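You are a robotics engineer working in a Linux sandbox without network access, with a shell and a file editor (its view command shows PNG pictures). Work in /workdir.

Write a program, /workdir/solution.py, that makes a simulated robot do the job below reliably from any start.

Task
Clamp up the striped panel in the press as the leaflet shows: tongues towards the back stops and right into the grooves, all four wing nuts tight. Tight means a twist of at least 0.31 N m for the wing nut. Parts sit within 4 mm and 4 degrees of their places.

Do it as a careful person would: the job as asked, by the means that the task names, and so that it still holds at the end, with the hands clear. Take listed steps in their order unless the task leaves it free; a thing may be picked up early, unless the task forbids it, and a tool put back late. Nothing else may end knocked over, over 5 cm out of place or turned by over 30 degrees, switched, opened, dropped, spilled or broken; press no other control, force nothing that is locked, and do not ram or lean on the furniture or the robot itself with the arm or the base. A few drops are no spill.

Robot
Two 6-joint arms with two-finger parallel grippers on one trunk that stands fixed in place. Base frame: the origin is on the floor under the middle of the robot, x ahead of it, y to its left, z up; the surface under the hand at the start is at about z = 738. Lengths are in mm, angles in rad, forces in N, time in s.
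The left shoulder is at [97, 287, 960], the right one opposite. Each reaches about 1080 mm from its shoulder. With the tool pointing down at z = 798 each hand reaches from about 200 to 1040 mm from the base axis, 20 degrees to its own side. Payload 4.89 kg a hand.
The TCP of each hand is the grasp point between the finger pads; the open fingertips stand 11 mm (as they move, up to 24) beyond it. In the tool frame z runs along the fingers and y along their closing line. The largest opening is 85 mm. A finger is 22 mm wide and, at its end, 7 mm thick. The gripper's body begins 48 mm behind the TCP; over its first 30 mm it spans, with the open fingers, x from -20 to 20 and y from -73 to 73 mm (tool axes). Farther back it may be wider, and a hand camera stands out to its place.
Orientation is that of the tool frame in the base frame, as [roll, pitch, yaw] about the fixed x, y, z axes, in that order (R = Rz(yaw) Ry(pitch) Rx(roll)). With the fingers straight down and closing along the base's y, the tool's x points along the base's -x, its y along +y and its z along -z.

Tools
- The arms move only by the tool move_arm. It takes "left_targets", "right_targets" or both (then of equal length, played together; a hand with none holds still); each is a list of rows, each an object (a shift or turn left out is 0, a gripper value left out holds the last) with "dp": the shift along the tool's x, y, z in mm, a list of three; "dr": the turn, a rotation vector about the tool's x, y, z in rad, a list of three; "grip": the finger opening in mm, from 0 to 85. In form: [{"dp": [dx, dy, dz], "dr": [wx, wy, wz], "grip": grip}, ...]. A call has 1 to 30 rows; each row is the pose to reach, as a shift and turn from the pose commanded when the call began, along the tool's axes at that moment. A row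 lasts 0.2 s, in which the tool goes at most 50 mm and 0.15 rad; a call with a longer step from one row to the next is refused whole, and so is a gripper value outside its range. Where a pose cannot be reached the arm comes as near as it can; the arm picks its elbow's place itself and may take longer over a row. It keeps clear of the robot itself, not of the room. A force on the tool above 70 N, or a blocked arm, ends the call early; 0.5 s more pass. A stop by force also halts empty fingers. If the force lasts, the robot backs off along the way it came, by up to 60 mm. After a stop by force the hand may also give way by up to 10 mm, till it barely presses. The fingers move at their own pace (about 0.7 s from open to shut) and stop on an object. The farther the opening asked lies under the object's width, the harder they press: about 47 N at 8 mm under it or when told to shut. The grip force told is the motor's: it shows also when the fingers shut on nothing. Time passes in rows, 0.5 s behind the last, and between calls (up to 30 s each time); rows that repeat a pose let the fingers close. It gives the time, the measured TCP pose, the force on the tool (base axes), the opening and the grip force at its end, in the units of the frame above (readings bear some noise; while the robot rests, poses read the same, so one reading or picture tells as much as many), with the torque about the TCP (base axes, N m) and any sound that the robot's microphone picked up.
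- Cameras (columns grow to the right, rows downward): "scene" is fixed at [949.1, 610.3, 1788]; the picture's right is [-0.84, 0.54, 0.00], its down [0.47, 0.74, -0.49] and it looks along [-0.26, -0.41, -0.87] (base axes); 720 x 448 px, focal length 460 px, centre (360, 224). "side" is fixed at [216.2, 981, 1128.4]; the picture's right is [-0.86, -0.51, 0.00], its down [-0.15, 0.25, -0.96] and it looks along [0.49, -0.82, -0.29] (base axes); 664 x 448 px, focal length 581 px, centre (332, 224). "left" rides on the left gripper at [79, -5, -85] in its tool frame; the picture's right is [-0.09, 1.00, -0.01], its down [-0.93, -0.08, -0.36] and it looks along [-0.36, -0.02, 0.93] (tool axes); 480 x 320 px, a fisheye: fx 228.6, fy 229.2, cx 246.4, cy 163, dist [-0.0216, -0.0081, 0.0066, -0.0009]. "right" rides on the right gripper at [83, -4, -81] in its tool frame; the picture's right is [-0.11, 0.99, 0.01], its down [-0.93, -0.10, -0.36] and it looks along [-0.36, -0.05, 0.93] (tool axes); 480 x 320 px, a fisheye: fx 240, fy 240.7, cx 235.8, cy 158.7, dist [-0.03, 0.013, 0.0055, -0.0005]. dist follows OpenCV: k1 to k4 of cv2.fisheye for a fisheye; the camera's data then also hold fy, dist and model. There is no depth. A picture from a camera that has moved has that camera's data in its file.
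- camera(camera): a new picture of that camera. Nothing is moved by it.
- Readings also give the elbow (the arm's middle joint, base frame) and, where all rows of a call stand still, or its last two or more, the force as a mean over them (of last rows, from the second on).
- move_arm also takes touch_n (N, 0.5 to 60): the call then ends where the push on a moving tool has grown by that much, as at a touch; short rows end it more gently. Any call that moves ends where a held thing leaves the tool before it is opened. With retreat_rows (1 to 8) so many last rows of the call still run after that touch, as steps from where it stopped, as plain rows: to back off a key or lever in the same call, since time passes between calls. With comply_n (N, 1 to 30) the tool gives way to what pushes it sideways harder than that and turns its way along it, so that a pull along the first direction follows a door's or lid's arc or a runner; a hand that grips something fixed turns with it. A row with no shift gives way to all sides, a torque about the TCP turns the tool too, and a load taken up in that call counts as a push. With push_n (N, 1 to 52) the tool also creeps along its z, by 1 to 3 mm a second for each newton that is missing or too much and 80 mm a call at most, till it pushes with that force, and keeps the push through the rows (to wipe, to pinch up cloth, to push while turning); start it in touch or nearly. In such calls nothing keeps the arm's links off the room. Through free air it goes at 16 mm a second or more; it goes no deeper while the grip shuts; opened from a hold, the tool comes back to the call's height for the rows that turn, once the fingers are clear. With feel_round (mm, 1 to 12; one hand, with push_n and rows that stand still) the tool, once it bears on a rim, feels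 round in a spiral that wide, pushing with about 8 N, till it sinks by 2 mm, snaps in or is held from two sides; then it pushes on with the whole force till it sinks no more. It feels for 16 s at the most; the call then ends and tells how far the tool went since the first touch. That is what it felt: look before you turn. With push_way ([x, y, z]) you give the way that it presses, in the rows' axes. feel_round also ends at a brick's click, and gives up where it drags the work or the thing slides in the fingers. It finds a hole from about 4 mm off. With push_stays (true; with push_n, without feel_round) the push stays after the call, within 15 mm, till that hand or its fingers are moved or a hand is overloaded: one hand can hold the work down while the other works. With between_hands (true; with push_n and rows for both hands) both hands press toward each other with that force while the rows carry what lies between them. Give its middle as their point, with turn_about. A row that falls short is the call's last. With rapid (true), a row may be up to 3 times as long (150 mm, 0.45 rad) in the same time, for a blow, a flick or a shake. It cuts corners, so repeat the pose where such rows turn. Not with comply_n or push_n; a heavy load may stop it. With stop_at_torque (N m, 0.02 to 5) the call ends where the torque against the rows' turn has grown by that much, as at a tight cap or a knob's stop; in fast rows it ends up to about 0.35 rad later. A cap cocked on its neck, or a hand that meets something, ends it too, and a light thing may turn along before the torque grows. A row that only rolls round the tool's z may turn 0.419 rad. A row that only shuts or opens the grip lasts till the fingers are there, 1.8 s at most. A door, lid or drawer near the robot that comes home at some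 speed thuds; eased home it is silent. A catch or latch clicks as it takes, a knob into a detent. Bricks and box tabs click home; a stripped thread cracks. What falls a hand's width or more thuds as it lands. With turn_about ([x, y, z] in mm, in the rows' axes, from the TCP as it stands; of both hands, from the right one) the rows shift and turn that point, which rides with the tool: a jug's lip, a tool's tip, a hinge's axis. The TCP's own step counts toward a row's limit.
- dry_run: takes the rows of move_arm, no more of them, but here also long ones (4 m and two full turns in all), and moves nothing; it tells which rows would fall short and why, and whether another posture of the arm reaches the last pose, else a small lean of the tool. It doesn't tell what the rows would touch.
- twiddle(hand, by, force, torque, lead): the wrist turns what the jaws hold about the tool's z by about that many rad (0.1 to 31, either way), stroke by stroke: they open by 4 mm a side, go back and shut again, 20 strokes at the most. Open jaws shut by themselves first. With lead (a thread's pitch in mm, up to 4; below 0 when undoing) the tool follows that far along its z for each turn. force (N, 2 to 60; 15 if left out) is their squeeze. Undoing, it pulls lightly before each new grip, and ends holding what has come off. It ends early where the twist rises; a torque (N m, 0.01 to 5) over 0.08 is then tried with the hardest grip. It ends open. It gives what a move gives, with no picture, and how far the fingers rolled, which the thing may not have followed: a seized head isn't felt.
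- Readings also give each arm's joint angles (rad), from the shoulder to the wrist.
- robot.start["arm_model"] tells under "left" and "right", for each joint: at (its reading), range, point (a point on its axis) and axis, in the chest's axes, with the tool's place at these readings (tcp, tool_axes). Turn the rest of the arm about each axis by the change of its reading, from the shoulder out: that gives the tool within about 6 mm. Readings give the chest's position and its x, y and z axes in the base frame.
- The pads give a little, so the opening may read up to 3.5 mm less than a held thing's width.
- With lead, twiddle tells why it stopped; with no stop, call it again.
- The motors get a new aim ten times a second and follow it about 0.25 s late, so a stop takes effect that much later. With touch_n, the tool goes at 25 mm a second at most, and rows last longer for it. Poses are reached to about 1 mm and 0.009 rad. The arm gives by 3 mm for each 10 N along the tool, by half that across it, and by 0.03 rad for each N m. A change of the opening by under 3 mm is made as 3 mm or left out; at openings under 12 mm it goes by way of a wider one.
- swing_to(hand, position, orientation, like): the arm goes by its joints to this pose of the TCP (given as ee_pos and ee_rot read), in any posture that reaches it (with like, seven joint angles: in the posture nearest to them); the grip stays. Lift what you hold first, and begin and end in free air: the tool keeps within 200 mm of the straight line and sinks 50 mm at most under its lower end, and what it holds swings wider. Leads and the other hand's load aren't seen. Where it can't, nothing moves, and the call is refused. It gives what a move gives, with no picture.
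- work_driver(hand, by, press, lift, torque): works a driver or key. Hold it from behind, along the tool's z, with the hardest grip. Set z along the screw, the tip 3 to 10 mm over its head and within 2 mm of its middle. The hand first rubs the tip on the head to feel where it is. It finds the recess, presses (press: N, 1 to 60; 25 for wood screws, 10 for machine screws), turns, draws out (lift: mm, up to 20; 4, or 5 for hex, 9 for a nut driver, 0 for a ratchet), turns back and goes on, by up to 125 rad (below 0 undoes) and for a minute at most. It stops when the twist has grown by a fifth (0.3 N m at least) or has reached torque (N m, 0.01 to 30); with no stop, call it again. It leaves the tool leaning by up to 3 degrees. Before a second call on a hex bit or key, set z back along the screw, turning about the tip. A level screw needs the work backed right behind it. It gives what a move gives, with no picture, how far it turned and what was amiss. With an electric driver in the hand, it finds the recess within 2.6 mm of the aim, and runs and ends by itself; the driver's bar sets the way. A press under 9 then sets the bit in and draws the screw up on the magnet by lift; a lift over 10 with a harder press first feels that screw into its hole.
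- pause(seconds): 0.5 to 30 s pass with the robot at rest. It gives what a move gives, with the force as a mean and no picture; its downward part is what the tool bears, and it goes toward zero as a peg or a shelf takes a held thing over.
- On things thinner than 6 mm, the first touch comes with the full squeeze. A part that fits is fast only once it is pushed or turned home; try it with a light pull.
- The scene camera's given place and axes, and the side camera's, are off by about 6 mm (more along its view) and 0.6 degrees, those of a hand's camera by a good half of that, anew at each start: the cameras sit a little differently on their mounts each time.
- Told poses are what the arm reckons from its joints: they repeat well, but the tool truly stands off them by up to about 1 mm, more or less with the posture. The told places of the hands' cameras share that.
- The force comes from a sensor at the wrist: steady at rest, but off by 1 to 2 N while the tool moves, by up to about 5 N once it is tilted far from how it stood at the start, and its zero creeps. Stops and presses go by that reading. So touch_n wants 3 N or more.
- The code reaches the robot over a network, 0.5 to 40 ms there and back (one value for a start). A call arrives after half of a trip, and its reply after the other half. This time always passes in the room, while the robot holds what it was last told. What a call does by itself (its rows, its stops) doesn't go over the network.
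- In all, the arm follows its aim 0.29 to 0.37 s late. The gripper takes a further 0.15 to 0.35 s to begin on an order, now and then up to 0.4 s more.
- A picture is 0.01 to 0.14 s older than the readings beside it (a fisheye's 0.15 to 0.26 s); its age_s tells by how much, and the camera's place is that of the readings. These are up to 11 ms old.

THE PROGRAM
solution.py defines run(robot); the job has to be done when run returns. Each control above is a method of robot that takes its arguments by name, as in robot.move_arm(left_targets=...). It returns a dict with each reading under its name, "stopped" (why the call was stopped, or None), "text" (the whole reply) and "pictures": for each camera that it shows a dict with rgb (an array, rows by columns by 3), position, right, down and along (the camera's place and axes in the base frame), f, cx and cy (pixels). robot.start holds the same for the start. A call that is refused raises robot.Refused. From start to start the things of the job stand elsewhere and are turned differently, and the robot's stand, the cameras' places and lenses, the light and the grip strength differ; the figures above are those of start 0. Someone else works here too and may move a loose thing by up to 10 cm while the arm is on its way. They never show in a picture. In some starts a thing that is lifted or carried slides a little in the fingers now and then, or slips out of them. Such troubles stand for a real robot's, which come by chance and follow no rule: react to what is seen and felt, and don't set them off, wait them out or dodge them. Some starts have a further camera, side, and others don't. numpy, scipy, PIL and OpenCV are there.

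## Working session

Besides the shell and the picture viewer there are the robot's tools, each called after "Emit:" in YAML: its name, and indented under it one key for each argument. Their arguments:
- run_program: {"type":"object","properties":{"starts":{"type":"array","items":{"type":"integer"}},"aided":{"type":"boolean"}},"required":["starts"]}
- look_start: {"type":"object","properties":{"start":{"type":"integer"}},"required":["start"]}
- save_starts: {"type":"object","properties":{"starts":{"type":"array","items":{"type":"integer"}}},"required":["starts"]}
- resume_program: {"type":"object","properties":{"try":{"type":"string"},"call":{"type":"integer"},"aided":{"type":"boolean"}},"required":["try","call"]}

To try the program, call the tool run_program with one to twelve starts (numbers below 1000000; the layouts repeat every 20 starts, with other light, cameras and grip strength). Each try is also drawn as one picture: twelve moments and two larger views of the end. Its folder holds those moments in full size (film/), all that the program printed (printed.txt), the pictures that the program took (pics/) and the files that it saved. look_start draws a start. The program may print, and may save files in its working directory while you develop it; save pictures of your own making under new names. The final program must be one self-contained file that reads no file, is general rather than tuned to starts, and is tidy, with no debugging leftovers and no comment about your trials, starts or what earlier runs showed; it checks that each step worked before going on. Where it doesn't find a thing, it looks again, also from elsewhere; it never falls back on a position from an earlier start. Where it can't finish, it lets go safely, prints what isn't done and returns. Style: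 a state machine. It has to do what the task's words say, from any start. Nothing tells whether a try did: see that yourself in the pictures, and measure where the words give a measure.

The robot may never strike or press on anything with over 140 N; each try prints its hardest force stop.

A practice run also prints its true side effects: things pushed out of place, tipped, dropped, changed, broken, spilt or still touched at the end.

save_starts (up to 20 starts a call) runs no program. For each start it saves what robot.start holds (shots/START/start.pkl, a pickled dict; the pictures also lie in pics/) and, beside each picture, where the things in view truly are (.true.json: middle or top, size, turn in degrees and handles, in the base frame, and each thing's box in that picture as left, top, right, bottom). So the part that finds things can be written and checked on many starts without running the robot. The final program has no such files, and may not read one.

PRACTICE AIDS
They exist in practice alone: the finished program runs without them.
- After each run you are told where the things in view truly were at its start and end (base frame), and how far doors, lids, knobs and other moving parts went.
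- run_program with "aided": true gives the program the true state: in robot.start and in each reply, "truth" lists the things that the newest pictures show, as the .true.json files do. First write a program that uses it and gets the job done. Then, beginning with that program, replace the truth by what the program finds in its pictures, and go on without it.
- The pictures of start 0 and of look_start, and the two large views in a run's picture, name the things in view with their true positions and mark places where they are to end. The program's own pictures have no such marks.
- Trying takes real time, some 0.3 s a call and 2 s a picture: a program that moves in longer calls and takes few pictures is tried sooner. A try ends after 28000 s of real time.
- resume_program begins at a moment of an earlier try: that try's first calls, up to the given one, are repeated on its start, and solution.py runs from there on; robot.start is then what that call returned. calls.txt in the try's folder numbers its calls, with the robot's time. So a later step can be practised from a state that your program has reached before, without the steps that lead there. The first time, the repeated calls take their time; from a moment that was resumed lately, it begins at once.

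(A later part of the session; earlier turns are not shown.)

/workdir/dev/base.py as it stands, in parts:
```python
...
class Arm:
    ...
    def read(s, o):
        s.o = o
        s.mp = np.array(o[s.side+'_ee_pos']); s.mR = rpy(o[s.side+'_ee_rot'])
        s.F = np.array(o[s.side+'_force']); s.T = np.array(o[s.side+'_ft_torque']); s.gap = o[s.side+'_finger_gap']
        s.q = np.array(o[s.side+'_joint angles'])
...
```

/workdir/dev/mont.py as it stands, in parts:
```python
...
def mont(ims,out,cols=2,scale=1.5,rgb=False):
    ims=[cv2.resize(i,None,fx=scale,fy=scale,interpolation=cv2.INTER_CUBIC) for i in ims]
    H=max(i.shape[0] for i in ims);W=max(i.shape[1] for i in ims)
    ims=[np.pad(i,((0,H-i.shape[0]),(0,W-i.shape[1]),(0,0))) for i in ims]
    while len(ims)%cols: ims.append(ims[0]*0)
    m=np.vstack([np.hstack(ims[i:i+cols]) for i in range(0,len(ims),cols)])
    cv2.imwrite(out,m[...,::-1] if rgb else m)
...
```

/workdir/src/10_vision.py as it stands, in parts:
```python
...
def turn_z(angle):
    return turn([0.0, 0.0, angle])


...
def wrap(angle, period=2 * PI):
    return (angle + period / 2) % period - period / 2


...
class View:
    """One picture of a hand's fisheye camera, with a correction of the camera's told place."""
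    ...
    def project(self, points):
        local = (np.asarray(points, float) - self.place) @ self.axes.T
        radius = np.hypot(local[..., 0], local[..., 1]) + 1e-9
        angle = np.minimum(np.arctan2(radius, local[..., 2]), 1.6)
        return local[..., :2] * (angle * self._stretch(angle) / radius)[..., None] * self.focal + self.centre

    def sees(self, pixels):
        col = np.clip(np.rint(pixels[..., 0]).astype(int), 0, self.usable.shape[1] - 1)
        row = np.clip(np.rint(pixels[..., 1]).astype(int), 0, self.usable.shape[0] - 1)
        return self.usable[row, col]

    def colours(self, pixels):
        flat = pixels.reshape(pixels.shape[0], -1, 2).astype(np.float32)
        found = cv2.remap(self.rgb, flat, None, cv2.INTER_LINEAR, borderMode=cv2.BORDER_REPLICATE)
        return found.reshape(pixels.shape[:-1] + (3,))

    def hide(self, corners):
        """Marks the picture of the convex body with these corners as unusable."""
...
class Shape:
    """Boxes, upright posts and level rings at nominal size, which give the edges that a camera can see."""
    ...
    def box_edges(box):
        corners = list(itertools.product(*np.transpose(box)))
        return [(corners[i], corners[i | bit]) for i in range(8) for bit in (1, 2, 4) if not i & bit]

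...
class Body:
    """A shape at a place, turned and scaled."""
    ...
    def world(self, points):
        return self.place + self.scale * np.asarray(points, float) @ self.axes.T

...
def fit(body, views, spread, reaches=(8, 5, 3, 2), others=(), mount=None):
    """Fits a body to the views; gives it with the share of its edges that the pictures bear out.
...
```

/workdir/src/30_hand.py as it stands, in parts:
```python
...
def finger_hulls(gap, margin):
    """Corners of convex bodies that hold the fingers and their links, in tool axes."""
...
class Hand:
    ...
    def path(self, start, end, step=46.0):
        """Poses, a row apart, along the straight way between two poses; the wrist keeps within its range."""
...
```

```bash
cd /workdir && cat dev/collect.py dev/dbg.py dev/mont.py tmp/tr.py tmp/t2.py; cat dev/exp.py | head -250
```

```text
import pickle
def run(robot):
    L,R=Hand(robot,'left'),Hand(robot,'right')
    P={}; T={}
    def see(o):
        t=o['truth']; t=t['things'] if isinstance(t,dict) else t
        for x in t: T[(x['name'],tuple(np.round(np.array(x['centre'])/1)))]=x
    see(robot.start)
    def shot(A,name):
        o=robot.camera(camera=A.name); p=o['pictures'][A.name]; see(o)
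        p.update(tcp=A.place,tR=A.axes,gap=A.gap,hand=A.name,truth=o['truth']); P[name]=p; return A.view(p)
    def go(A,p,a=0,l=0,**k):
        s=A.move(p,pointing_down(a,l),**k)
        if s: print(A.name,p,s,A.spare_reach(np.array(p,float),pointing_down(a,l)))
    for A in (L,R):
        for i,(x,y) in enumerate([(780,250),(800,480),(540,480),(520,250)]):
            go(A,[x,A.side*y,1090],0,.25 if x>700 else 0,rest=2); shot(A,A.name+'s%d'%i)
        go(A,[480,A.side*480,1090])
    for A in (R,L):
        go(A,[690,A.side*30,1110],rest=2); v=shot(A,A.name+'c')
        g=np.stack(np.meshgrid(np.arange(400,1100,2.),np.arange(-350,350,2.),[755.],indexing='ij'),-1)[:,:,0]
        px=v.project(g); im=cv2.GaussianBlur(v.colours(px),(0,0),1.5)+5; ok=v.sees(px)
        k=np.log(im[...,1]/im[...,0]); m=((k>np.median(k[ok])+.13)&ok).astype(np.uint8)
        m=cv2.morphologyEx(m,cv2.MORPH_OPEN,np.ones((5,5)))
        (u,w),sz,a=cv2.minAreaRect(max(cv2.findContours(m,cv2.RETR_EXTERNAL,cv2.CHAIN_APPROX_NONE)[0],key=cv2.contourArea))
        c=np.array([400+2*w,-350+2*u-10,0]); print('press',c,sz,a)
        for i,(x,y,z,a,t) in enumerate([(-20,0,930,1.5,0),(-90,-70,880,0.8,0.3),(-130,0,870,0,0.6),(-90,70,880,-0.8,0.3),(-20,0,930,-1.5,0),(0,0,900,0,-0.25)]):
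            go(A,c+[x,y,z],a,t,rest=3); shot(A,A.name+'p%d'%i)
        go(A,c+[-50,0,980])
        seen=[]
        for j,t in enumerate(sorted(T.values(),key=lambda t:abs(t['centre'][1]))):
            p=np.array(t['centre']); z=t['foot_top_z'][0]
            if (p[1]-c[1])*A.side<0 or any(np.linalg.norm(p-q)<10 for q in seen): continue
            seen.append(p.copy())
            if 'stave' in t['name']:
                a=wrap(np.radians(t['yaw']),PI); p[2]=z+125
                for k,d in enumerate((-1,0,1)):
                    go(A,p+turn_z(a)@[-10,d*A.side*135,0],a,rest=2); shot(A,'stave%d_%d'%(j,k)); P['stave%d_%d'%(j,k)]['thing']=t
            if 'wing' in t['name']:
                a=wrap(np.radians(t['yaw']+90),PI); p[2]=z+125
                if A.spare_reach(p)<10: p[0]-=15-A.spare_reach(p); a=0
                go(A,p,a,rest=2); shot(A,'nut%d'%j); P['nut%d'%j]['thing']=t
        go(A,[480,A.side*480,1090])
    P['T']=list(T.values())
    pickle.dump(P,open('P.pkl','wb'))
import cv2,numpy as np
def draw(S,view,bodies,scale=2,reach=2,crop=None):
    im=cv2.resize(view.rgb.astype(np.uint8),None,fx=scale,fy=scale,interpolation=cv2.INTER_CUBIC)
    m=cv2.resize(view.usable.astype(np.uint8),None,fx=scale,fy=scale,interpolation=cv2.INTER_NEAREST)
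    cv2.drawContours(im,cv2.findContours(m,cv2.RETR_LIST,cv2.CHAIN_APPROX_NONE)[0],-1,(0,0,255),1)
    for b in bodies:
        M=S.EdgeMatch(view,b,reach,[o for o in bodies if o is not b])
        px=view.project(b.world(M.points))
        for p,w,o in zip(px,M.weights,M.offsets):
            q=tuple(int(round(v)) for v in (p+.5)*scale-.5)
            cv2.circle(im,q,1,(0,255,255) if w>.1 and abs(o)<.5 else (255,255,0) if w>.1 and abs(o)<1 else (255,0,255),-1)
    return im
import sys,cv2,numpy as np
def mont(ims,out,cols=2,scale=1.5,rgb=False):
    ims=[cv2.resize(i,None,fx=scale,fy=scale,interpolation=cv2.INTER_CUBIC) for i in ims]
    H=max(i.shape[0] for i in ims);W=max(i.shape[1] for i in ims)
    ims=[np.pad(i,((0,H-i.shape[0]),(0,W-i.shape[1]),(0,0))) for i in ims]
    while len(ims)%cols: ims.append(ims[0]*0)
    m=np.vstack([np.hstack(ims[i:i+cols]) for i in range(0,len(ims),cols)])
    cv2.imwrite(out,m[...,::-1] if rgb else m)
if __name__=='__main__':
    out,cols,scale=sys.argv[1:4]
    ims=[]
    for f in sys.argv[4:]:
        i=cv2.imread(f); cv2.putText(i,f.split('/')[-1][:-4],(4,12),0,0.4,(0,255,255),1); ims.append(i)
    mont(ims,out,int(cols),float(scale))
import json,glob
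def things(s):
    out={}
    for f in glob.glob(f'/workdir/shots/{s}/pics/*.true.json'):
        for t in json.load(open(f))['things']:
            out[(t['name'],tuple(t['centre']))]=t
    return sorted(out.values(),key=lambda t:t['centre'][1])
if __name__=='__main__':
  ab={'grooved pine stave':'G','walnut stave':'W','middle pine stave':'M','tongued pine stave':'T','red clamp bar':'B','wing nut':'n'}
  for s in range(20):
    T=things(s)
    print(s,' '.join(f"{ab.get(t['name'],t['name'])}({t['centre'][0]:.0f},{t['centre'][1]:.0f},{t['yaw']:.0f}{',T%d'%t['tilt'] if t['tilt'] else ''})" for t in T))
    print('    ',{ab.get(t['name']):[int(v) for v in t['size']] for t in T},T[0]['foot_top_z'][0])
import pickle,sys,numpy as np,types
sys.path.insert(0,'dev')
from mont import mont
from dbg import draw
S=types.ModuleType('S'); exec(open('src/00_head.py').read()+open('src/10_vision.py').read(),S.__dict__)
np.set_printoptions(precision=3,suppress=True,linewidth=200)
D=dict(px0=-129,px1=131,py0=-118,py1=138,pt=4,rx0=-127,rx1=127,ry=79,rw=14,rt=34,sx0=87,sx1=97,st=48,fx0=-65,fx1=84,fy0=130,fy1=138,ft=50,ux=112,ur=4,ut=84,lx0=-121,lx1=-102,ly=45)
def shape(D):
    g=types.SimpleNamespace(**D)
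    boxes=[((g.px0,g.py0,0),(g.px1,g.py1,g.pt)),((g.fx0,g.fy0,g.pt),(g.fx1,g.fy1,g.ft))]
    for s in (-1,1):
        boxes+=[((g.rx0,s*g.ry-g.rw,g.pt),(g.rx1,s*g.ry+g.rw,g.rt)),((g.sx0,s*g.ry-g.rw,g.rt),(g.sx1,s*g.ry+g.rw,g.st))]
    lines=[l for b in boxes for l in S.Shape.box_edges(b)]
    c=[(g.lx0,-g.ly,g.pt+.2),(g.lx0,g.ly,g.pt+.2),(g.lx1,g.ly,g.pt+.2),(g.lx1,-g.ly,g.pt+.2)]
    lines+=[(c[i],c[i-1]) for i in range(4)]
    st=[(a*g.ux,b*g.ry) for a in (-1,1) for b in (-1,1)]
    return S.Shape(boxes,[(x,y,g.ur,g.rt,g.ut) for x,y in st],[(x,y,g.ut,g.ur) for x,y in st],lines)
if __name__=='__main__':
  out=[]
  for st,c,yaw,sc in [(0,[691,3,738],1,265/260),(2,[725,80,742],-2,279/260),(6,[766,-39,740],9.5,244/260)]:
    P=pickle.load(open(f'runs/004_start{st}/P.pkl','rb'))
    for h in ('left','right'):
        m=np.zeros(6); V=[S.View(P[h+'p%d'%i],m) for i in range(7)]
        for v in V: v.usable[215:]=False
        b=S.Body(shape(D),c,S.turn_z(np.radians(yaw)),sc)
        b,s=S.fit(b,V,[20,20,20,0,0,.1,.05],(10,8,6,5,4,3,2,2),mount=m)
        print(st,h,b.place,np.degrees(b.yaw),b.scale*260,s,m)
        out.append((b,V))
  b,V=out[0]
  mont([draw(S,V[i],[b],2) for i in (1,2,3,4)],'tmp/a.png',2,1,True)

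np.set_printoptions(precision=2,suppress=True,linewidth=200)
KNOWN=('time','left_','right_','chest','right joints','left joints')
def log(A,tag):
    ex=[l for l in A.o['text'].split('\n') if not l.startswith(KNOWN)]
    print(tag,'t',A.o['time'],'p',PR.T@(A.mp-PC),'rot',1e3*Rot.from_matrix(A.mR@A.R.T).as_rotvec(),'F',A.F,'T',A.T,'gap',A.gap,A.o[A.side+'_gripper_force'],[e[:170] for e in ex])
def truth(robot,names=None):
    T=robot.camera(camera='scene')['truth']
    T=T['things'] if isinstance(T,dict) else T
    for t in T:
        if names and any(n in t['name'] for n in names) and np.linalg.norm(np.array(t['centre'])-PC)<190: print('   ',t['name'],PR.T@(np.array(t['centre'])-PC),t['yaw'],t['tilt'])
    return T
PC=np.array([691,3.5,738]); PY=np.radians(0.8); PR=Rz(PY); SC=265/260
def W(x,y,z): return PC+PR@np.array([x,y,z],float)
def stave(robot,A,c,yaw,k):
    y=np.radians(yaw); flip=abs(yaw)>90; ty=y-np.pi*np.sign(y) if flip else y
    A.go([c[0],c[1],860],down(ty),grip=56)
    A.go([c[0],c[1],775]); A.go([c[0],c[1],750],touch_n=5,step=3); log(A,'table')
    A.go([c[0],c[1],738+24],down(ty)); A.go(grip=0,hold=2); log(A,'grip')
    A.go([c[0],c[1],880],hold=2); log(A,'lift')
    x=(85.8-16-32*k+(2.5 if k else 0))*SC-22; py=PY+(np.pi/2 if flip else -np.pi/2)
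    A.go(W(x,-4,140),down(py)); A.go(W(x,-4,35+24+6),step=20,hold=2); log(A,'above')
    A.go(W(x,-4,35+24-5),touch_n=4,step=2); log(A,'down')
    A.go(A.mp+[0,0,1.0],hold=2); log(A,'ease')
    A.go(A.p+PR@[0,10,0],touch_n=5,step=1.5); log(A,'fence')
    A.go(A.p+PR@[0,-.7,0],hold=2); log(A,'ease')
    A.go(grip=46,hold=2); log(A,'open'); truth(robot,['stave'])
    A.go(W(x,0,110),down(py)); A.go(W(x-32,0,110),grip=0,hold=3); A.go(W(x-32,0,35+24),touch_n=5); log(A,'behind')
    A.go(W(x+10,0,35+24),touch_n=6,step=2); log(A,'push'); truth(robot,['stave'])
    for i in range(8):
        A.go(A.p+PR@[1,0,0],hold=2); log(A,'push+')
        if abs(A.F[0])>45: break
    A.go(W(x-15,0,35+24),down(py)); truth(robot,['stave'])
    A.go(W(x-15,0,150)); A.pic()
def exact(A,p,R,tol=.35):
    for i in range(5):
        e=p-A.mp; r=Rot.from_matrix(R@A.mR.T).as_rotvec()
        if np.linalg.norm(e[:2])<tol and abs(r[2])<.0035: break
        A.go(A.p+.6*e,Rot.from_rotvec(.6*r).as_matrix()@A.R,hold=1)
def bar(robot,A,c,yaw,side,off=(0,0),h=27):
    y=np.radians(yaw); ty=(y+np.pi/2)%np.pi-np.pi/2
    A.go([c[0],c[1],860],down(ty),grip=46)
    A.go([c[0],c[1],738+h],hold=1); exact(A,np.array([c[0],c[1],738+h]),down(ty)); A.go(grip=0,hold=2); log(A,'grip')
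    A.go([c[0],c[1],890],hold=2); log(A,'lift'); A.pic()
    A.go(W(off[0],off[1]+side*80*SC,150),down(PY)); p=W(off[0],off[1]+side*80*SC,85*SC+h+5); A.go(p,hold=2); exact(A,p,down(PY)); log(A,'above'); A.pic()
    A.go(A.p-[0,0,15],touch_n=5,step=1.5); log(A,'down')
    if not A.o['stopped']: A.go(A.p-[0,0,35],touch_n=8,step=3); log(A,'down')
    A.pic(); truth(robot,['bar'])
    if A.mp[2]<738+54*SC+h+3:
        A.go(grip=50,hold=1); A.go(A.p+[0,0,80]); truth(robot,['bar'])
        return True
def stroke(robot,A,lead=.62,**kw):
    rows=[dict(grip=54)]+[dict(dr=[0,0,-np.pi*(k+1)/8]) for k in range(8)]+[dict(dr=[0,0,-np.pi]),dict(dr=[0,0,-np.pi],grip=30)]
    A.read(robot.move_arm(right_targets=rows)); A.R=A.R@Rz(-np.pi)
    o=robot.move_arm(right_targets=[dict(dr=[0,0,np.pi*(k+1)/8],dp=[0,0,lead*(k+1)/8]) for k in range(8)],**kw); A.read(o); A.R=A.R@Rz(np.pi); A.p=A.p+A.R[:,2]*lead; log(A,'turn')
    return o['stopped']
```

```bash
cd /workdir && cat > tmp/v.py <<'E'
import pickle,sys,numpy as np,cv2
sys.path.insert(0,'dev')
from mont import mont
P=pickle.load(open(sys.argv[1],'rb'))
print(list(P))
keys=sys.argv[4:]
ims=[]
for k in keys:
    i=P[k]['rgb'].copy(); cv2.putText(i,k,(4,12),0,0.4,(255,255,0),1); ims.append(i)
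mont(ims,'tmp/a.png',int(sys.argv[2]),float(sys.argv[3]),True)
E
python3 tmp/v.py runs/014_start42/P.pkl 3 1.2 lefts0 lefts1 lefts2 lefts3 rights0 rights1 rights2 rights3 rightc
```

```text
['lefts0', 'lefts1', 'lefts2', 'lefts3', 'rights0', 'rights1', 'rights2', 'rights3', 'rightc', 'rightp0', 'rightp1', 'rightp2', 'rightp3', 'rightp4', 'rightp5', 'stave1_0', 'stave1_1', 'stave1_2', 'stave2_0', 'stave2_1', 'stave2_2', 'nut3', 'nut4', 'nut6', 'nut8', 'leftc', 'leftp0', 'leftp1', 'leftp2', 'leftp3', 'leftp4', 'leftp5', 'stave7_0', 'stave7_1', 'stave7_2', 'stave10_0', 'stave10_1', 'stave10_2', 'stave11_0', 'stave11_1', 'stave11_2', 'T']
```

View /workdir/tmp/a.png

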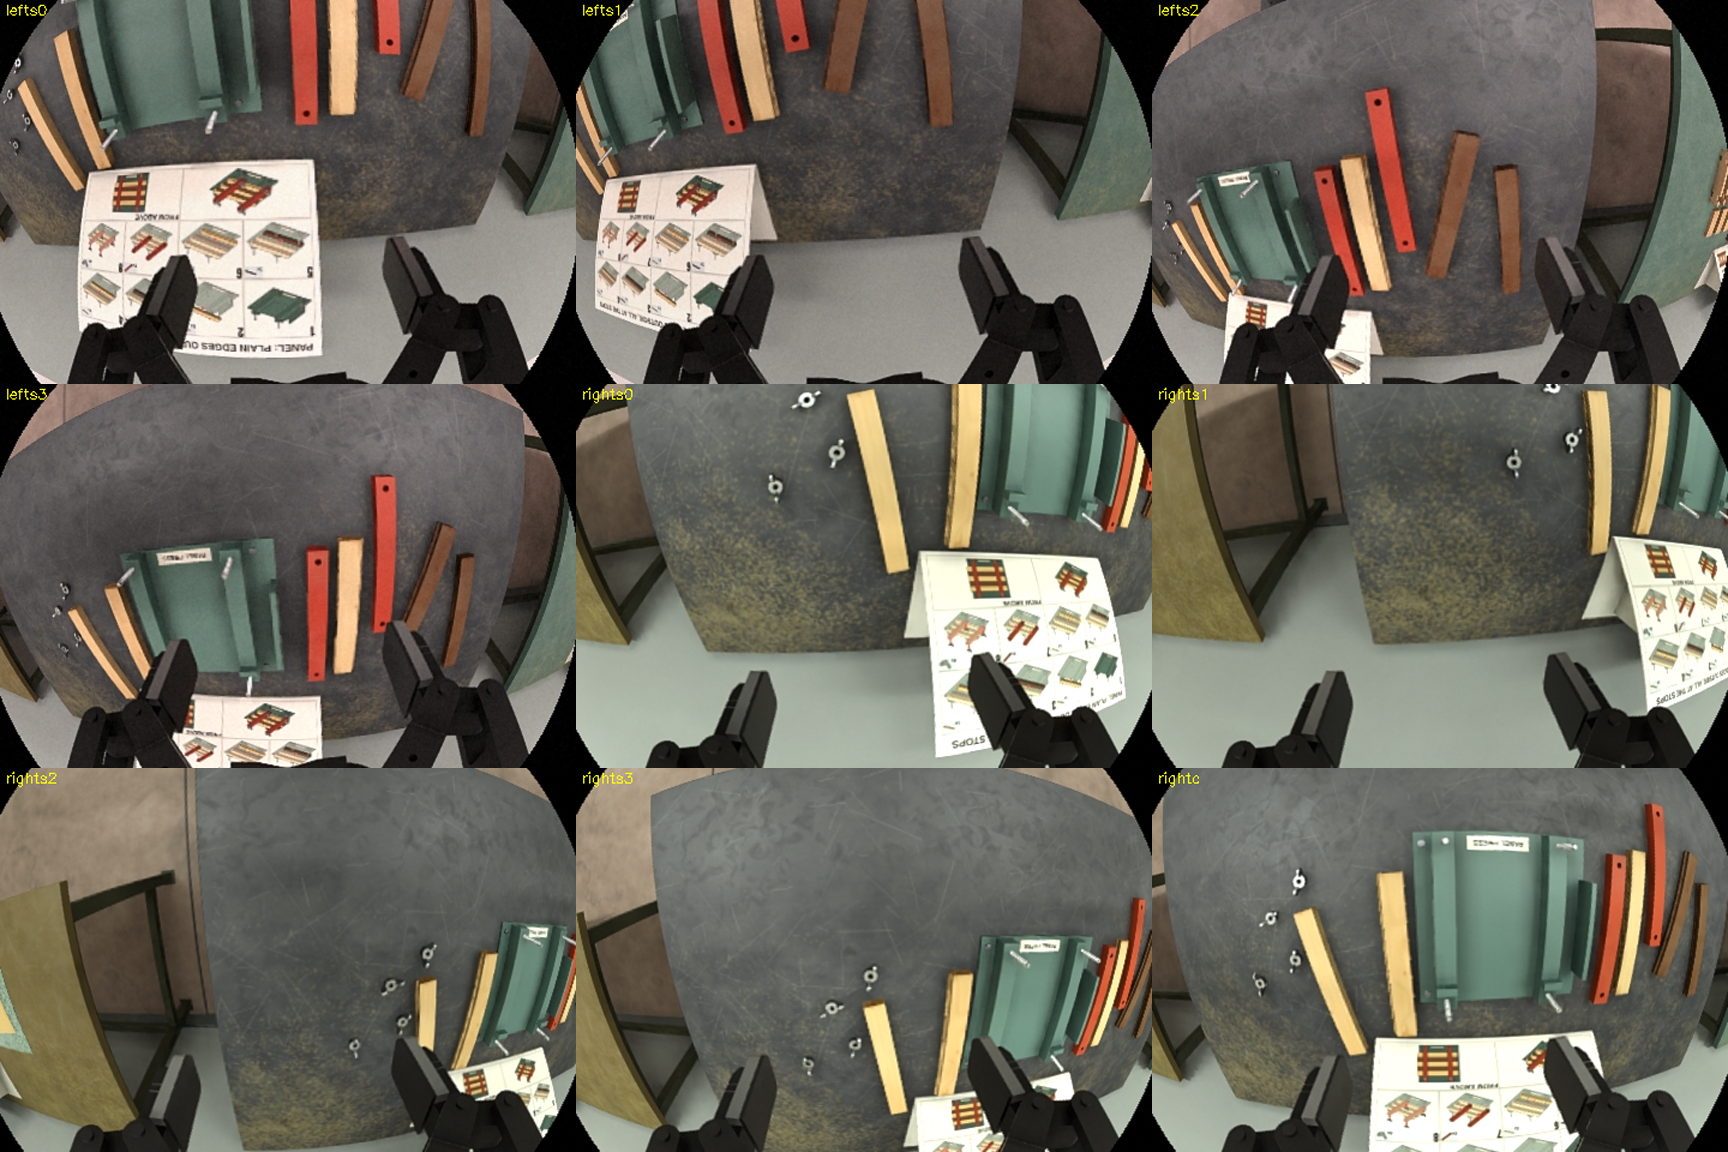

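View /workdir/start0/pics/000_scene.png

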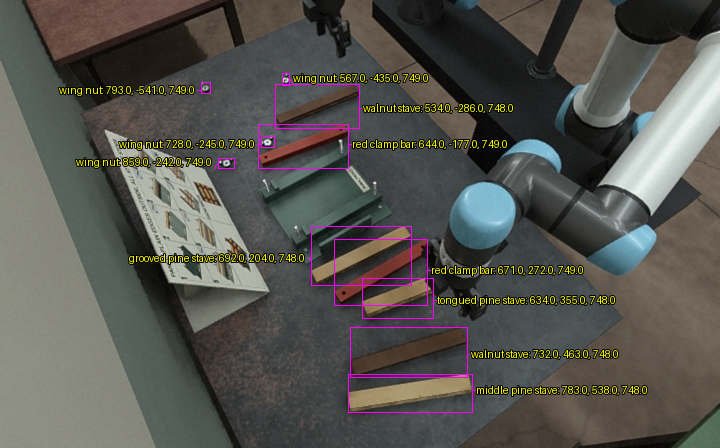

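```bash
cd /workdir && python3 tmp/v.py runs/014_start42/P.pkl 3 1.25 stave1_0 stave1_1 stave1_2 stave2_0 stave2_1 stave2_2 stave10_0 stave10_1 stave10_2 >/dev/null; python3 -c "
import pickle
P=pickle.load(open('runs/014_start42/P.pkl','rb'))
for k in ('stave1_0','stave2_0','stave10_0'): print(P[k]['thing'])
print(P['stave1_0'].keys())
"; python3 tmp/tr.py | awk 'NR%2==1'
```

```text
{'name': 'tongued pine stave', 'centre': [773.0, -90.0, 752.0], 'size': [279.0, 40.0, 21.0], 'yaw': 179.0, 'tilt': 0, 'foot_top_z': [742.0, 763.0]}
{'name': 'grooved pine stave', 'centre': [812.0, -209.0, 752.0], 'size': [279.0, 34.0, 21.0], 'yaw': 9.0, 'tilt': 0, 'foot_top_z': [742.0, 763.0]}
{'name': 'walnut stave', 'centre': [711.0, 487.0, 752.0], 'size': [279.0, 40.0, 21.0], 'yaw': 164.0, 'tilt': 0, 'foot_top_z': [742.0, 763.0]}
dict_keys(['position', 'right', 'down', 'along', 'f', 'cx', 'cy', 'fy', 'dist', 'model', 'age_s', 'rgb', 'tcp', 'tR', 'gap', 'hand', 'truth', 'thing'])
0 n(793,-541,90) n(567,-435,44) W(534,-286,-4) n(728,-245,10) n(859,-242,-13) B(644,-177,-7) G(692,204,175) B(671,272,179) T(634,355,-11) W(732,463,164) M(783,538,-24)
1 n(700,-450,137) n(561,-388,103) n(655,-374,142) n(862,-358,40) W(631,-296,177) W(757,-154,-3) T(850,150,-19) B(806,237,-4) G(848,297,165) M(779,409,-25) B(826,518,-11)
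2 n(796,-358,-176) n(679,-300,-66) n(757,-268,-23) n(627,-234,-18) G(812,-209,9) T(773,-90,179) B(746,289,-2) M(733,344,-2) B(635,405,1) W(711,487,164) W(776,596,5)
3 n(478,-497,-48) n(655,-482,-98) n(778,-442,-43) W(594,-355,0) n(820,-318,91) T(600,-277,4) panel leaflet(963,-99,-91) G(619,132,-7) W(684,180,-10) M(743,246,172) B(691,346,171) B(645,517,4)
4 n(720,-463,1) n(974,-287,78) B(861,-229,4) n(1049,-227,168) n(656,-219,-172) B(831,-128,10) M(678,192,12) T(714,276,-168) G(690,349,-159) W(709,442,33) W(510,460,-167)
5 n(639,-403,-7) n(528,-353,160) B(815,-331,-91) n(496,-319,-143) n(654,-286,25) W(589,-157,159) B(873,133,-16) M(848,219,-2) T(773,286,-3) W(854,352,-13) G(821,457,-30)
6 n(621,-538,124) n(1052,-429,-115) n(767,-399,-130) n(951,-321,-169) B(874,-290,20) B(834,-238,-163) W(785,128,8) W(689,211,-162) M(752,288,-169) G(647,395,19) T(540,467,-154)
7 n(671,-514,-157) n(579,-396,-129) n(662,-379,60) n(897,-376,48) B(745,-279,-20) B(665,-187,-10) W(643,167,2) M(765,236,-179) T(670,305,18) G(673,400,-165) W(664,505,-165)
8 T(709,-483,14) n(632,-370,-39) n(501,-336,169) n(767,-234,-169) n(625,-212,-98) B(455,-104,175) B(772,223,-14) M(768,289,-19) W(783,375,173) W(699,448,4) G(774,572,-144)
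9 n(495,-475,-38) n(522,-435,177) n(669,-395,23) M(582,-295,-6) n(896,-292,9) B(531,-208,8) B(628,141,177) T(603,226,4) W(674,302,-3) W(628,420,-176) G(803,467,147)
10 n(548,-496,-144) n(772,-472,28) n(735,-364,-130) n(658,-341,-113) B(683,-252,-1) panel leaflet(1006,-200,-107) B(632,-161,-8) W(699,187,-15) M(785,245,-9) T(802,327,-20) G(846,383,164) W(887,492,-22)
11 B(471,-429,71) n(711,-417,129) n(797,-371,18) n(738,-330,108) n(769,-267,96) B(532,-257,-175) panel leaflet(966,-52,-79) M(628,163,-176) W(557,257,-176) T(730,312,-6) G(658,370,179) W(708,465,170)
12 n(562,-310,-109) n(626,-292,9) n(508,-231,-41) n(584,-218,21) W(550,-130,174) T(696,-58,-172) M(693,297,5) G(565,374,-166) B(673,458,179) W(606,525,-5) B(555,631,-173)
13 n(790,-498,-177) n(763,-438,17) n(829,-379,19) B(662,-294,-151) n(860,-259,-106) B(695,-162,6) W(717,175,10) M(712,251,7) W(704,319,-167) T(703,386,-170) G(656,511,168)
14 n(426,-413,76) n(486,-399,109) n(406,-297,121) B(662,-257,-18) n(479,-232,12) B(578,-177,-9) T(766,148,171) W(792,216,-19) M(894,258,155) W(905,393,156) G(896,491,160)
15 n(702,-367,-87) n(859,-339,-9) n(553,-319,25) n(745,-303,-62) B(643,-232,2) B(637,-164,5) W(668,203,-177) M(745,266,0) W(844,326,0) G(810,441,169) T(732,546,-22)
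16 G(533,-524,2) n(749,-482,-46) n(588,-391,26) n(687,-349,-95) n(877,-287,-68) M(536,-196,110) W(833,110,-16) B(885,182,163) W(906,292,-19) T(816,395,177) B(961,455,1)
17 n(882,-286,-71) W(539,-267,-67) n(733,-229,-90) n(650,-215,-97) n(844,-180,-9) M(744,-116,-167) B(739,268,-172) B(664,332,-1) W(694,410,2) G(666,466,-179) T(604,597,172)
18 T(573,-369,-7) n(636,-291,96) n(684,-227,-144) n(870,-196,-82) n(642,-140,-59) B(660,-54,-5) M(693,277,168) W(753,330,173) G(731,427,-169) B(692,491,-173) W(704,605,-180)
19 n(767,-432,60) n(676,-358,24) n(694,-280,-25) n(606,-268,-165) B(703,-237,-7) W(691,-127,12) G(604,234,-168) W(644,321,-174) T(711,390,0) B(721,489,173) M(619,563,8)
```

View /workdir/tmp/a.png

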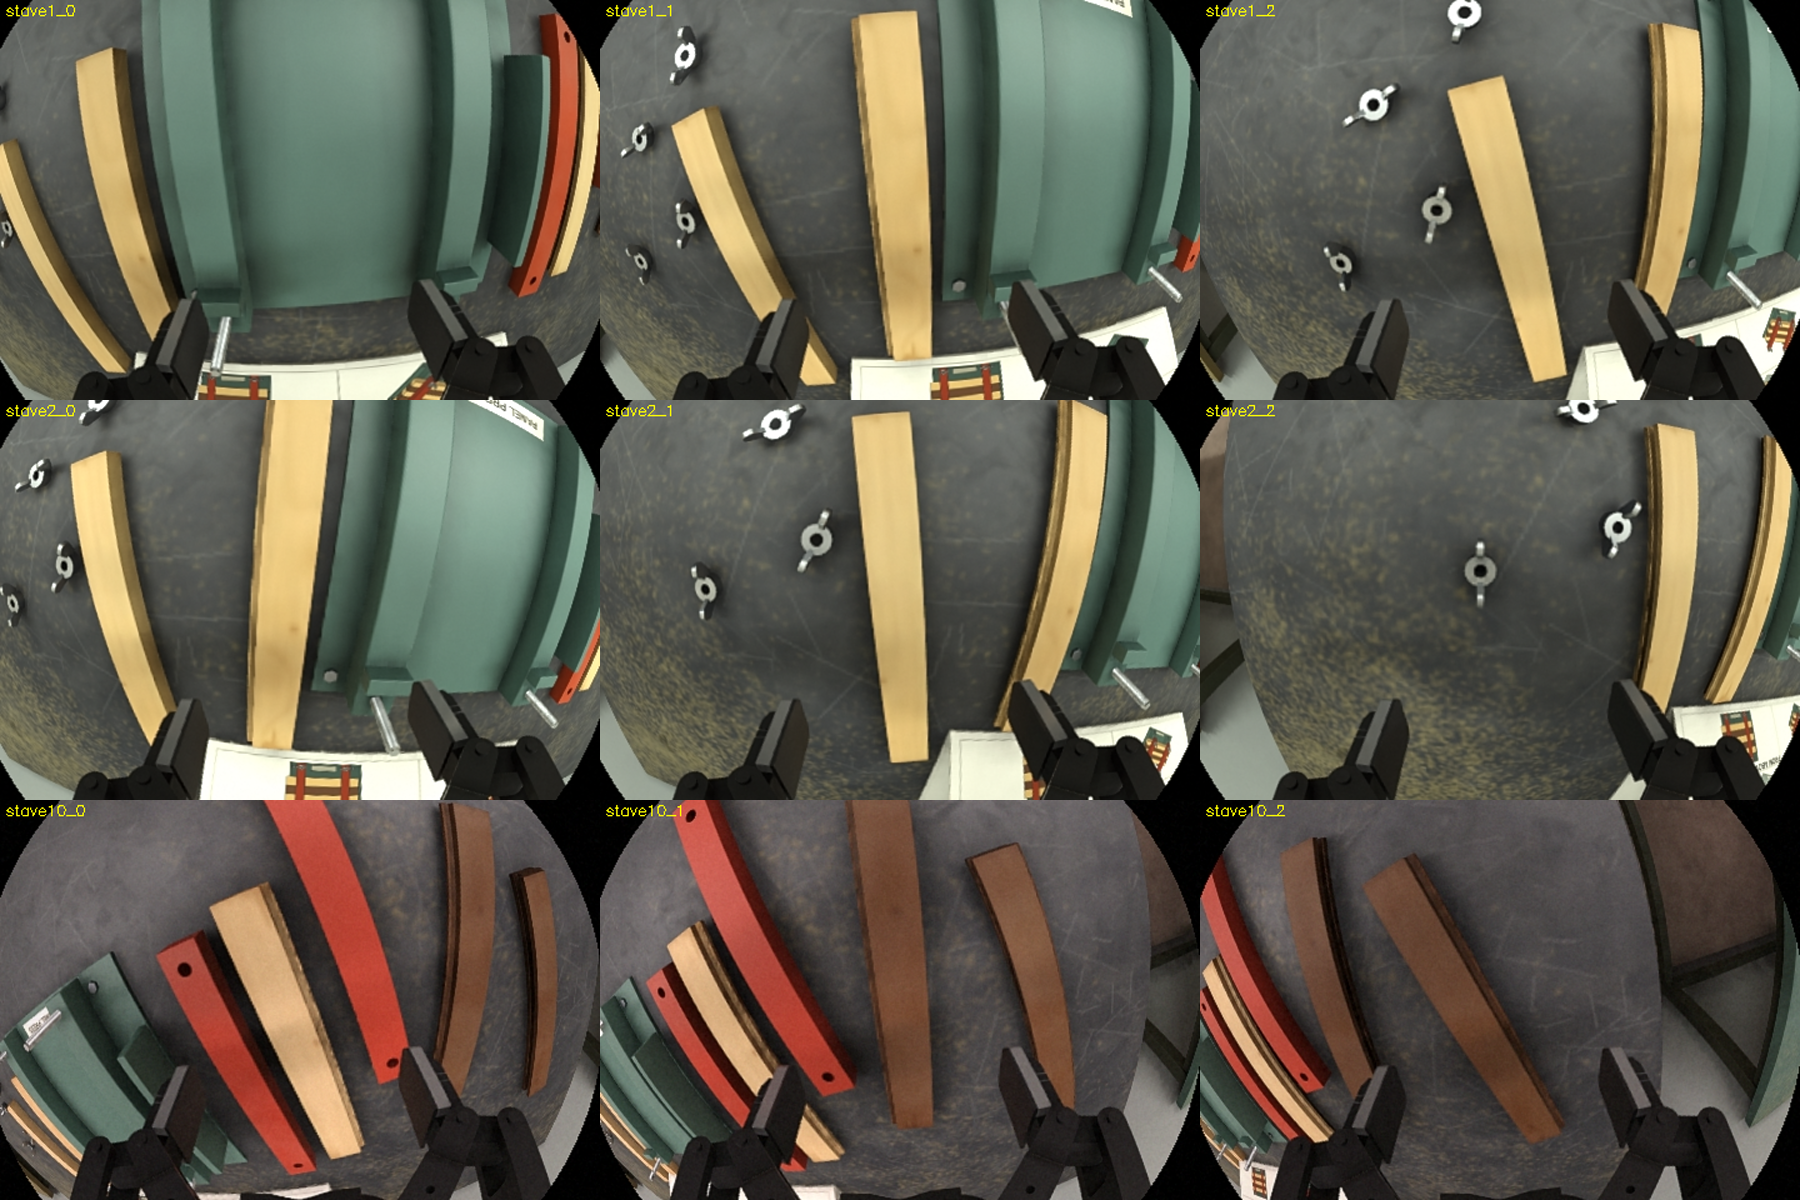

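```bash
cd /workdir && cat > dev/ds.py <<'E'
import os; os.environ['OMP_NUM_THREADS']='1'; os.environ['OPENBLAS_NUM_THREADS']='1'
import pickle,sys,numpy as np,types,glob,time,cv2
sys.path.insert(0,'/workdir/dev')
from mont import mont
from dbg import draw
S=types.ModuleType('S'); sys.modules['S']=S
exec(compile(''.join(open(f).read() for f in sorted(glob.glob('/workdir/src/*.py'))),'all','exec'),S.__dict__)
np.set_printoptions(precision=2,suppress=True,linewidth=200)
SETS={int(f.split('start')[1].split('/')[0]):f for f in sorted(glob.glob('/workdir/runs/01[45]_start*/P.pkl'))}
def load(s): return pickle.load(open(SETS[s],'rb'))
def view(p,mount):
    v=S.View(p,mount)
    for c in S.finger_hulls(p['gap'],1.5 if mount.any() else 6.0): v.hide(p['tcp']+c@p['tR'].T)
    return v
AB={'grooved pine stave':'G','walnut stave':'W','middle pine stave':'M','tongued pine stave':'T','red clamp bar':'B','wing nut':'n'}
def truths(P):
    out=[]
    for t in P['T']:
        if not any(np.linalg.norm(np.subtract(t['centre'],u['centre']))<6 for u in out): out.append(t)
    return out
E
cat > tmp/c1.py <<'E'
import sys; sys.path.insert(0,'dev')
from ds import *
sys.path.insert(0,'tmp')
def shape():
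    boxes=[((-129,-119.6,0),(129.7,139.4,5.5)),((-64.2,130.4,5.5),(85,139,49))]
    for y in (-80,80): boxes+=[((-126.7,y-14.5,5.5),(127.9,y+14.5,34.4)),((85.8,y-14.5,34.4),(97.4,y+14.5,50.1))]
    lines=[l for b in boxes for l in S.Shape.box_edges(b)]
    c=[(-122.8,-45.3,5.7),(-122.8,45.3,5.7),(-102.1,45.3,5.7),(-102.1,-45.3,5.7)]
    lines+=[(c[i],c[i-1]) for i in range(4)]
    st=[(a*112.4,b*80) for a in (-1,1) for b in (-1,1)]
    return S.Shape(boxes,[(x,y,3.6,34.4,85) for x,y in st],[(x,y,85,3.6) for x,y in st],lines)
PRESS=shape()
out={}
for s in sorted(SETS):
    P=load(s); T=truths(P); tz=T[0]['foot_top_z'][0]; L=[t['size'][0] for t in T if 'stave' in t['name']][0]
    for h in ('left','right'):
        t0=time.process_time()
        m=np.zeros(6); v=view(P[h+'c'],m)
        g=np.stack(np.meshgrid(np.arange(400,1100,2.),np.arange(-350,350,2.),[755.],indexing='ij'),-1)[:,:,0]
        px=v.project(g); im=cv2.GaussianBlur(v.colours(px),(0,0),1.5)+5; ok=v.sees(px)
        k=np.log(im[...,1]/im[...,0]); mk=((k>np.median(k[ok])+.13)&ok).astype(np.uint8)
        mk=cv2.morphologyEx(mk,cv2.MORPH_OPEN,np.ones((5,5)))
        (u,w),sz,a=cv2.minAreaRect(max(cv2.findContours(mk,cv2.RETR_EXTERNAL,cv2.CHAIN_APPROX_NONE)[0],key=cv2.contourArea))
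        yaw=S.wrap(-np.radians(a),np.pi/2)
        b=S.Body(PRESS,[400+2*w,-350+2*u-10,738],S.turn_z(yaw),1.0)
        b0=b
        b,s0=S.fit(b,[v],[20,20,0,0,0,.1,.08],(8,8,5,3))
        b1=b
        V=[v]+[view(P[h+'p%d'%i],m) for i in range(6)]
        b,sp=S.fit(b,V,[20,20,20,0,0,.1,.05],(12,8,5,3,2,2),mount=m)
        print(s,h[0],b0.place[:2],np.round(np.degrees(b0.yaw),1),np.array(sz)*2,'|',b1.place[:2],round(b1.scale*260),'|',b.place,round(np.degrees(b.yaw),2),'dz %.1f dL %.1f sup %.2f'%(b.place[2]-tz,b.scale*260-L,sp),'%.1fs'%(time.process_time()-t0))
        out[s,h]=(b.place,b.yaw,b.scale,m.copy(),tz)
pickle.dump(out,open('tmp/cal.pkl','wb'))
E
python3 tmp/c1.py
```

```text
41 l [796.78   1.21] -10.4 [272.76 268.16] | [791.49  -5.2 ] 262 | [789.43  -9.84 745.19] -10.45 dz 0.2 dL -0.2 sup 0.89 1.5s
41 r [801.33  -9.11] -11.7 [269.58 263.66] | [796.14 -15.5 ] 258 | [788.55 -10.27 744.68] -10.54 dz -0.3 dL -0.1 sup 0.89 1.4s
42 l [730.44  81.62] -2.1 [300.31 287.  ] | [736.02  83.84] 260 | [731.17  81.16 739.39] -5.01 dz -2.6 dL -23.2 sup 0.41 1.4s
42 r [726.95  87.3 ] -2.0 [307.28 286.24] | [732.77  89.37] 257 | [730.14  85.51 742.28] -2.78 dz 0.3 dL -27.8 sup 0.39 1.6s
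43 l [678.73 -89.77] -4.5 [268.13 271.85] | [674.05 -94.86] 274 | [675.15 -92.87 736.68] -4.72 dz 1.7 dL -1.6 sup 0.88 1.4s
43 r [680.32 -87.47] -3.7 [277.   273.23] | [676.03 -94.13] 275 | [675.27 -91.93 735.48] -4.62 dz 0.5 dL -1.2 sup 0.89 1.4s
44 l [785.01  26.45] 14.5 [255.56 252.13] | [786.85  21.46] 253 | [785.18  18.16 742.6 ] 14.02 dz -0.4 dL -0.9 sup 0.92 1.6s
44 r [784.01  22.53] 14.3 [247.48 253.88] | [788.51  17.39] 250 | [785.98  18.14 743.42] 14.15 dz 0.4 dL 0.3 sup 0.90 1.5s
45 l [765.85 -31.65] -13.3 [276.21 271.54] | [760.47 -39.54] 273 | [759.69 -40.57 735.14] -12.63 dz 0.1 dL 0.1 sup 0.89 1.4s
45 r [771.99 -30.54] -12.9 [286.16 277.64] | [764.77 -39.59] 273 | [759.97 -40.13 735.6 ] -12.68 dz 0.6 dL -0.1 sup 0.90 1.5s
46 l [772. -41.] 9.5 [248.24 242.65] | [773.04 -45.3 ] 244 | [769.47 -42.65 740.9 ] 9.31 dz 0.9 dL -0.6 sup 0.87 1.6s
46 r [772.12 -38.01] 9.7 [250.85 249.22] | [772.52 -44.55] 246 | [769.05 -42.61 740.33] 9.27 dz 0.3 dL -1.0 sup 0.91 1.6s
48 l [740.88  48.88] -3.7 [266.92 256.11] | [737.93  40.38] 256 | [733.58  37.65 745.99] -2.72 dz -1.0 dL -0.1 sup 0.88 1.6s
48 r [739.32  42.77] -3.1 [263.28 248.39] | [736.72  34.56] 252 | [732.68  38.18 746.56] -3.2 dz -0.4 dL 0.1 sup 0.90 1.6s
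49 l [664.45 -38.75] -4.1 [259.62 261.48] | [660.92 -43.77] 259 | [662.47 -44.05 731.71] -4.01 dz 0.7 dL -0.6 sup 0.87 1.5s
49 r [665.71 -30.82] -4.8 [264.52 257.11] | [660.38 -39.17] 259 | [661.95 -43.51 731.31] -3.84 dz 0.3 dL 0.1 sup 0.91 1.5s
50 l [740.08 -24.44] -8.1 [269.55 270.11] | [733.59 -30.06] 266 | [735.1  -32.24 740.59] -8.37 dz -0.4 dL -0.0 sup 0.89 1.5s
50 r [743.02 -21.38] -9.2 [275.7  272.23] | [736.23 -29.8 ] 267 | [736.16 -32.64 740.52] -8.66 dz -0.5 dL -0.3 sup 0.92 1.4s
51 l [675.74 -25.  ] 0.9 [238.15 241.37] | [673.78 -29.32] 242 | [675.86 -29.08 735.85] 0.36 dz -0.2 dL -1.0 sup 0.89 1.5s
51 r [680. -19.] 0.0 [240. 246.] | [676.16 -24.86] 242 | [675.99 -29.57 735.56] 0.37 dz -0.4 dL -1.8 sup 0.90 1.6s
52 l [656.82 113.76] 2.5 [268.68 295.13] | [657.85 117.17] 253 | [660.48 113.28 734.82] 1.53 dz -13.2 dL -21.5 sup 0.38 1.5s
52 r [649.7 117.1] 0.6 [278.25 296.45] | [642.83 113.33] 260 | [646.   107.78 751.56] 0.4 dz 3.6 dL 3.9 sup 0.41 1.5s
53 l [736.41   2.57] 9.5 [264.68 266.66] | [736.    -4.48] 264 | [741.6   -5.76 732.52] 9.12 dz -0.5 dL -1.6 sup 0.89 1.5s
53 r [743.91   5.93] 8.8 [261.25 273.36] | [744.14  -3.66] 262 | [741.57  -5.79 732.71] 8.96 dz -0.3 dL -2.0 sup 0.87 1.5s
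54 l [731.4   -9.06] -10.5 [244.67 241.53] | [731.61 -10.34] 249 | [726.2  -19.82 741.75] -11.27 dz -0.2 dL -1.3 sup 0.92 1.6s
54 r [732.72 -10.09] -11.5 [255.97 247.65] | [727.28 -16.98] 244 | [726.47 -19.77 742.27] -11.4 dz 0.3 dL -0.1 sup 0.91 1.5s
56 l [783.77 -33.54] -15.6 [256.84 264.47] | [777.2  -36.67] 256 | [773.18 -39.45 741.88] -14.49 dz -0.1 dL -1.0 sup 0.90 1.5s
56 r [783.12 -37.58] -15.3 [254.35 253.82] | [776.74 -40.98] 250 | [773.87 -39.23 742.77] -14.4 dz 0.8 dL -0.9 sup 0.91 1.5s
57 l [702.78  81.54] 8.1 [275.21 286.24] | [702.51  78.9 ] 261 | [701.63  71.12 740.75] 8.75 dz -0.2 dL -0.5 sup 0.85 1.6s
57 r [710.95  86.2 ] 8.3 [271.57 292.16] | [711.06  80.2 ] 266 | [701.73  71.29 741.3 ] 8.81 dz 0.3 dL -0.6 sup 0.88 1.4s
58 l [706.06 104.3 ] -7.0 [269.54 260.22] | [701.33  97.45] 255 | [701.09  95.08 738.26] -6.21 dz 0.3 dL 0.0 sup 0.92 1.4s
58 r [708.57 104.94] -6.0 [275.43 263.91] | [703.97  97.9 ] 257 | [701.68  96.6  739.07] -6.29 dz 1.1 dL 0.9 sup 0.89 1.6s
```

```bash
cd /workdir && python3 - <<'E'
s=open('tmp/c1.py').read()
s=s.replace("""        b,s0=S.fit(b,[v],[20,20,0,0,0,.1,.08],(8,8,5,3))
""","""        b,s0=max((S.fit(S.Body(PRESS,b.place,b.axes,sc),[v],[20,20,0,0,0,.1,.08],(8,5,3,2)) for sc in (.92,.96,1,1.04,1.08)),key=lambda r:r[1])
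""").replace("round(b1.scale*260),","round(b1.scale*260),round(s0,2),").replace("b0.place[:2],np.round(np.degrees(b0.yaw),1),np.array(sz)*2,'|',","")
open('tmp/c1.py','w').write(s)
E
python3 tmp/c1.py | awk '{print}' | cut -c1-110 | grep -E "^(42|52|57|43)"; python3 - <<'E'
import sys; sys.path.insert(0,'/workdir/dev')
from ds import *
C=pickle.load(open('/workdir/tmp/cal.pkl','rb'))
def f(c): c=np.array(c)+3.; return np.array([np.log(c[1]),np.log(c[0]/c[1]),np.log(c[1]/c[2])])
rows={k:[] for k in 'PWBpl'}
for s in sorted(SETS):
    P=load(s); T=truths(P)
    for h in ('left','right'):
        pl,yaw,sc,m,tz=C[s,h]; sd=1 if h=='left' else -1
        V=[view(P[h+k],m) for k in ('s0','s1','s2','s3','c')]
        g=np.stack(np.meshgrid(np.arange(400,1000,6.),sd*np.arange(100,600,6.),[tz],indexing='ij'),-1)[:,:,0]
        def col(g,q=50):
            r=[]
            for v in V:
                px=v.project(g); ok=v.sees(px)&(np.linalg.norm((g-v.place)[...,:2],axis=-1)<350)
                r.append(v.colours(px)[ok])
            r=np.concatenate(r)
            return np.percentile(r,q,axis=0) if len(r)>5 else None
        tb=col(g); line=f'{s}{h[0]} table {tb.round()} '
        B=S.Body(None,pl,S.turn_z(yaw),sc)
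        pr=col(B.world(np.stack(np.meshgrid(np.arange(-90,90,6.),np.arange(-40,40,6.),[5],indexing='ij'),-1)[:,:,0]))
        lb=col(B.world(np.stack(np.meshgrid(np.arange(-119,-105,2.),np.arange(-42,42,2.),[5.7],indexing='ij'),-1)[:,:,0]),80)
        rows['p'].append(np.r_[f(pr)-f(tb),f(pr)-f(lb),f(pr)]); rows['l'].append(np.r_[f(lb)-f(tb),f(tb)-f(lb),f(tb)])
        for t in T:
            k=AB.get(t['name'])
            if k and k!='n':
                g=np.array(t['centre'])+np.c_[np.linspace(-90,90,19),np.zeros(19),np.ones(19)*10]@S.turn_z(np.radians(t['yaw'])).T
                c=col(g[:,None])
                if c is not None: rows['P' if k in 'GMT' else k].append(np.r_[f(c)-f(tb),f(c)-f(lb),f(c)])
        if s<46: print(line,lb.round(),pr.round())
for k,r in rows.items():
    r=np.array(r); print(k,len(r)); print('  min',r.min(0)); print('  med',np.median(r,0)); print('  max',r.max(0))
E
```

```text
42 l [724.33  72.19] 282 0.91 | [718.98  73.87 741.6 ] -1.95 dz -0.4 dL -0.2 sup 0.90 2.0s
42 r [721.08  86.45] 282 0.57 | [722.71  76.89 744.65] -3.39 dz 2.6 dL 6.3 sup 0.50 2.2s
43 l [674.04 -94.89] 274 0.93 | [675.15 -92.87 736.68] -4.72 dz 1.7 dL -1.6 sup 0.88 1.9s
43 r [676.   -94.11] 275 0.92 | [675.27 -91.93 735.48] -4.62 dz 0.5 dL -1.2 sup 0.89 1.9s
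52 l [650.45 104.94] 274 0.64 | [652.3  102.46 748.33] 1.09 dz 0.3 dL -0.0 sup 0.90 1.9s
52 r [648.06 105.5 ] 275 0.92 | [651.9  101.93 747.95] 1.14 dz -0.0 dL 0.3 sup 0.89 2.2s
57 l [702.59  71.12] 274 0.83 | [701.62  71.13 740.72] 8.76 dz -0.3 dL -0.6 sup 0.85 2.2s
57 r [707.35  83.59] 276 0.55 | [705.34  76.   742.83] 8.07 dz 1.8 dL 2.9 sup 0.56 2.1s
41l table [107.  96.  90.]  [221. 214. 198.] [ 96. 114.  99.]
41r table [110.  99.  95.]  [255. 253. 245.] [118. 137. 121.]
42l table [90. 80. 73.]  [238. 228. 218.] [100. 119. 108.]
42r table [93. 95. 88.]  [255. 255. 247.] [117. 147. 131.]
43l table [88. 84. 79.]  [206. 219. 207.] [ 94. 116. 101.]
43r table [85. 88. 82.]  [204. 215. 204.] [ 87. 110.  99.]
44l table [118. 106.  92.]  [253. 250. 228.] [128. 150. 126.]
44r table [110. 109. 114.]  [223. 229. 237.] [110. 134. 128.]
45l table [119. 118. 106.]  [254. 255. 252.] [136. 169. 144.]
45r table [107.  94.  90.]  [255. 253. 247.] [143. 156. 143.]
P 71
  min [ 0.45 -0.06  0.11 -0.39  0.    0.12  4.94 -0.    0.11]
  med [ 0.76  0.1   0.24 -0.18  0.15  0.25  5.28  0.14  0.29]
  max [0.98 0.24 0.41 0.04 0.28 0.47 5.55 0.31 0.51]
W 47
  min [-0.35  0.18  0.14 -1.24  0.23  0.12  4.09  0.2   0.11]
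  med [-0.04  0.27  0.26 -0.98  0.31  0.27  4.5   0.33  0.3 ]
  max [ 0.17  0.39  0.48 -0.69  0.43  0.48  4.87  0.45  0.53]
B 52
  min [-0.46  0.55 -0.05 -1.4   0.63 -0.09  3.99  0.61 -0.1 ]
  med [-0.07  0.73  0.21 -0.99  0.79  0.21  4.49  0.8   0.23]
  max [ 0.21  1.06  0.82 -0.72  1.1   0.82  4.8   1.06  0.86]
p 32
  min [ 0.11 -0.3   0.01 -0.83 -0.3  -0.01  4.56 -0.38 -0.  ]
  med [ 0.35 -0.25  0.07 -0.6  -0.2   0.06  4.86 -0.19  0.1 ]
  max [ 0.59 -0.17  0.13 -0.36 -0.09  0.15  5.2  -0.06  0.18]
l 32
  min [ 0.63 -0.15 -0.09 -1.16 -0.02 -0.07  4.31 -0.08 -0.05]
  med [ 0.93 -0.04 -0.   -0.93  0.04  0.    4.51  0.04  0.05]
  max [ 1.16  0.02  0.07 -0.63  0.15  0.09  4.85  0.2   0.14]
```

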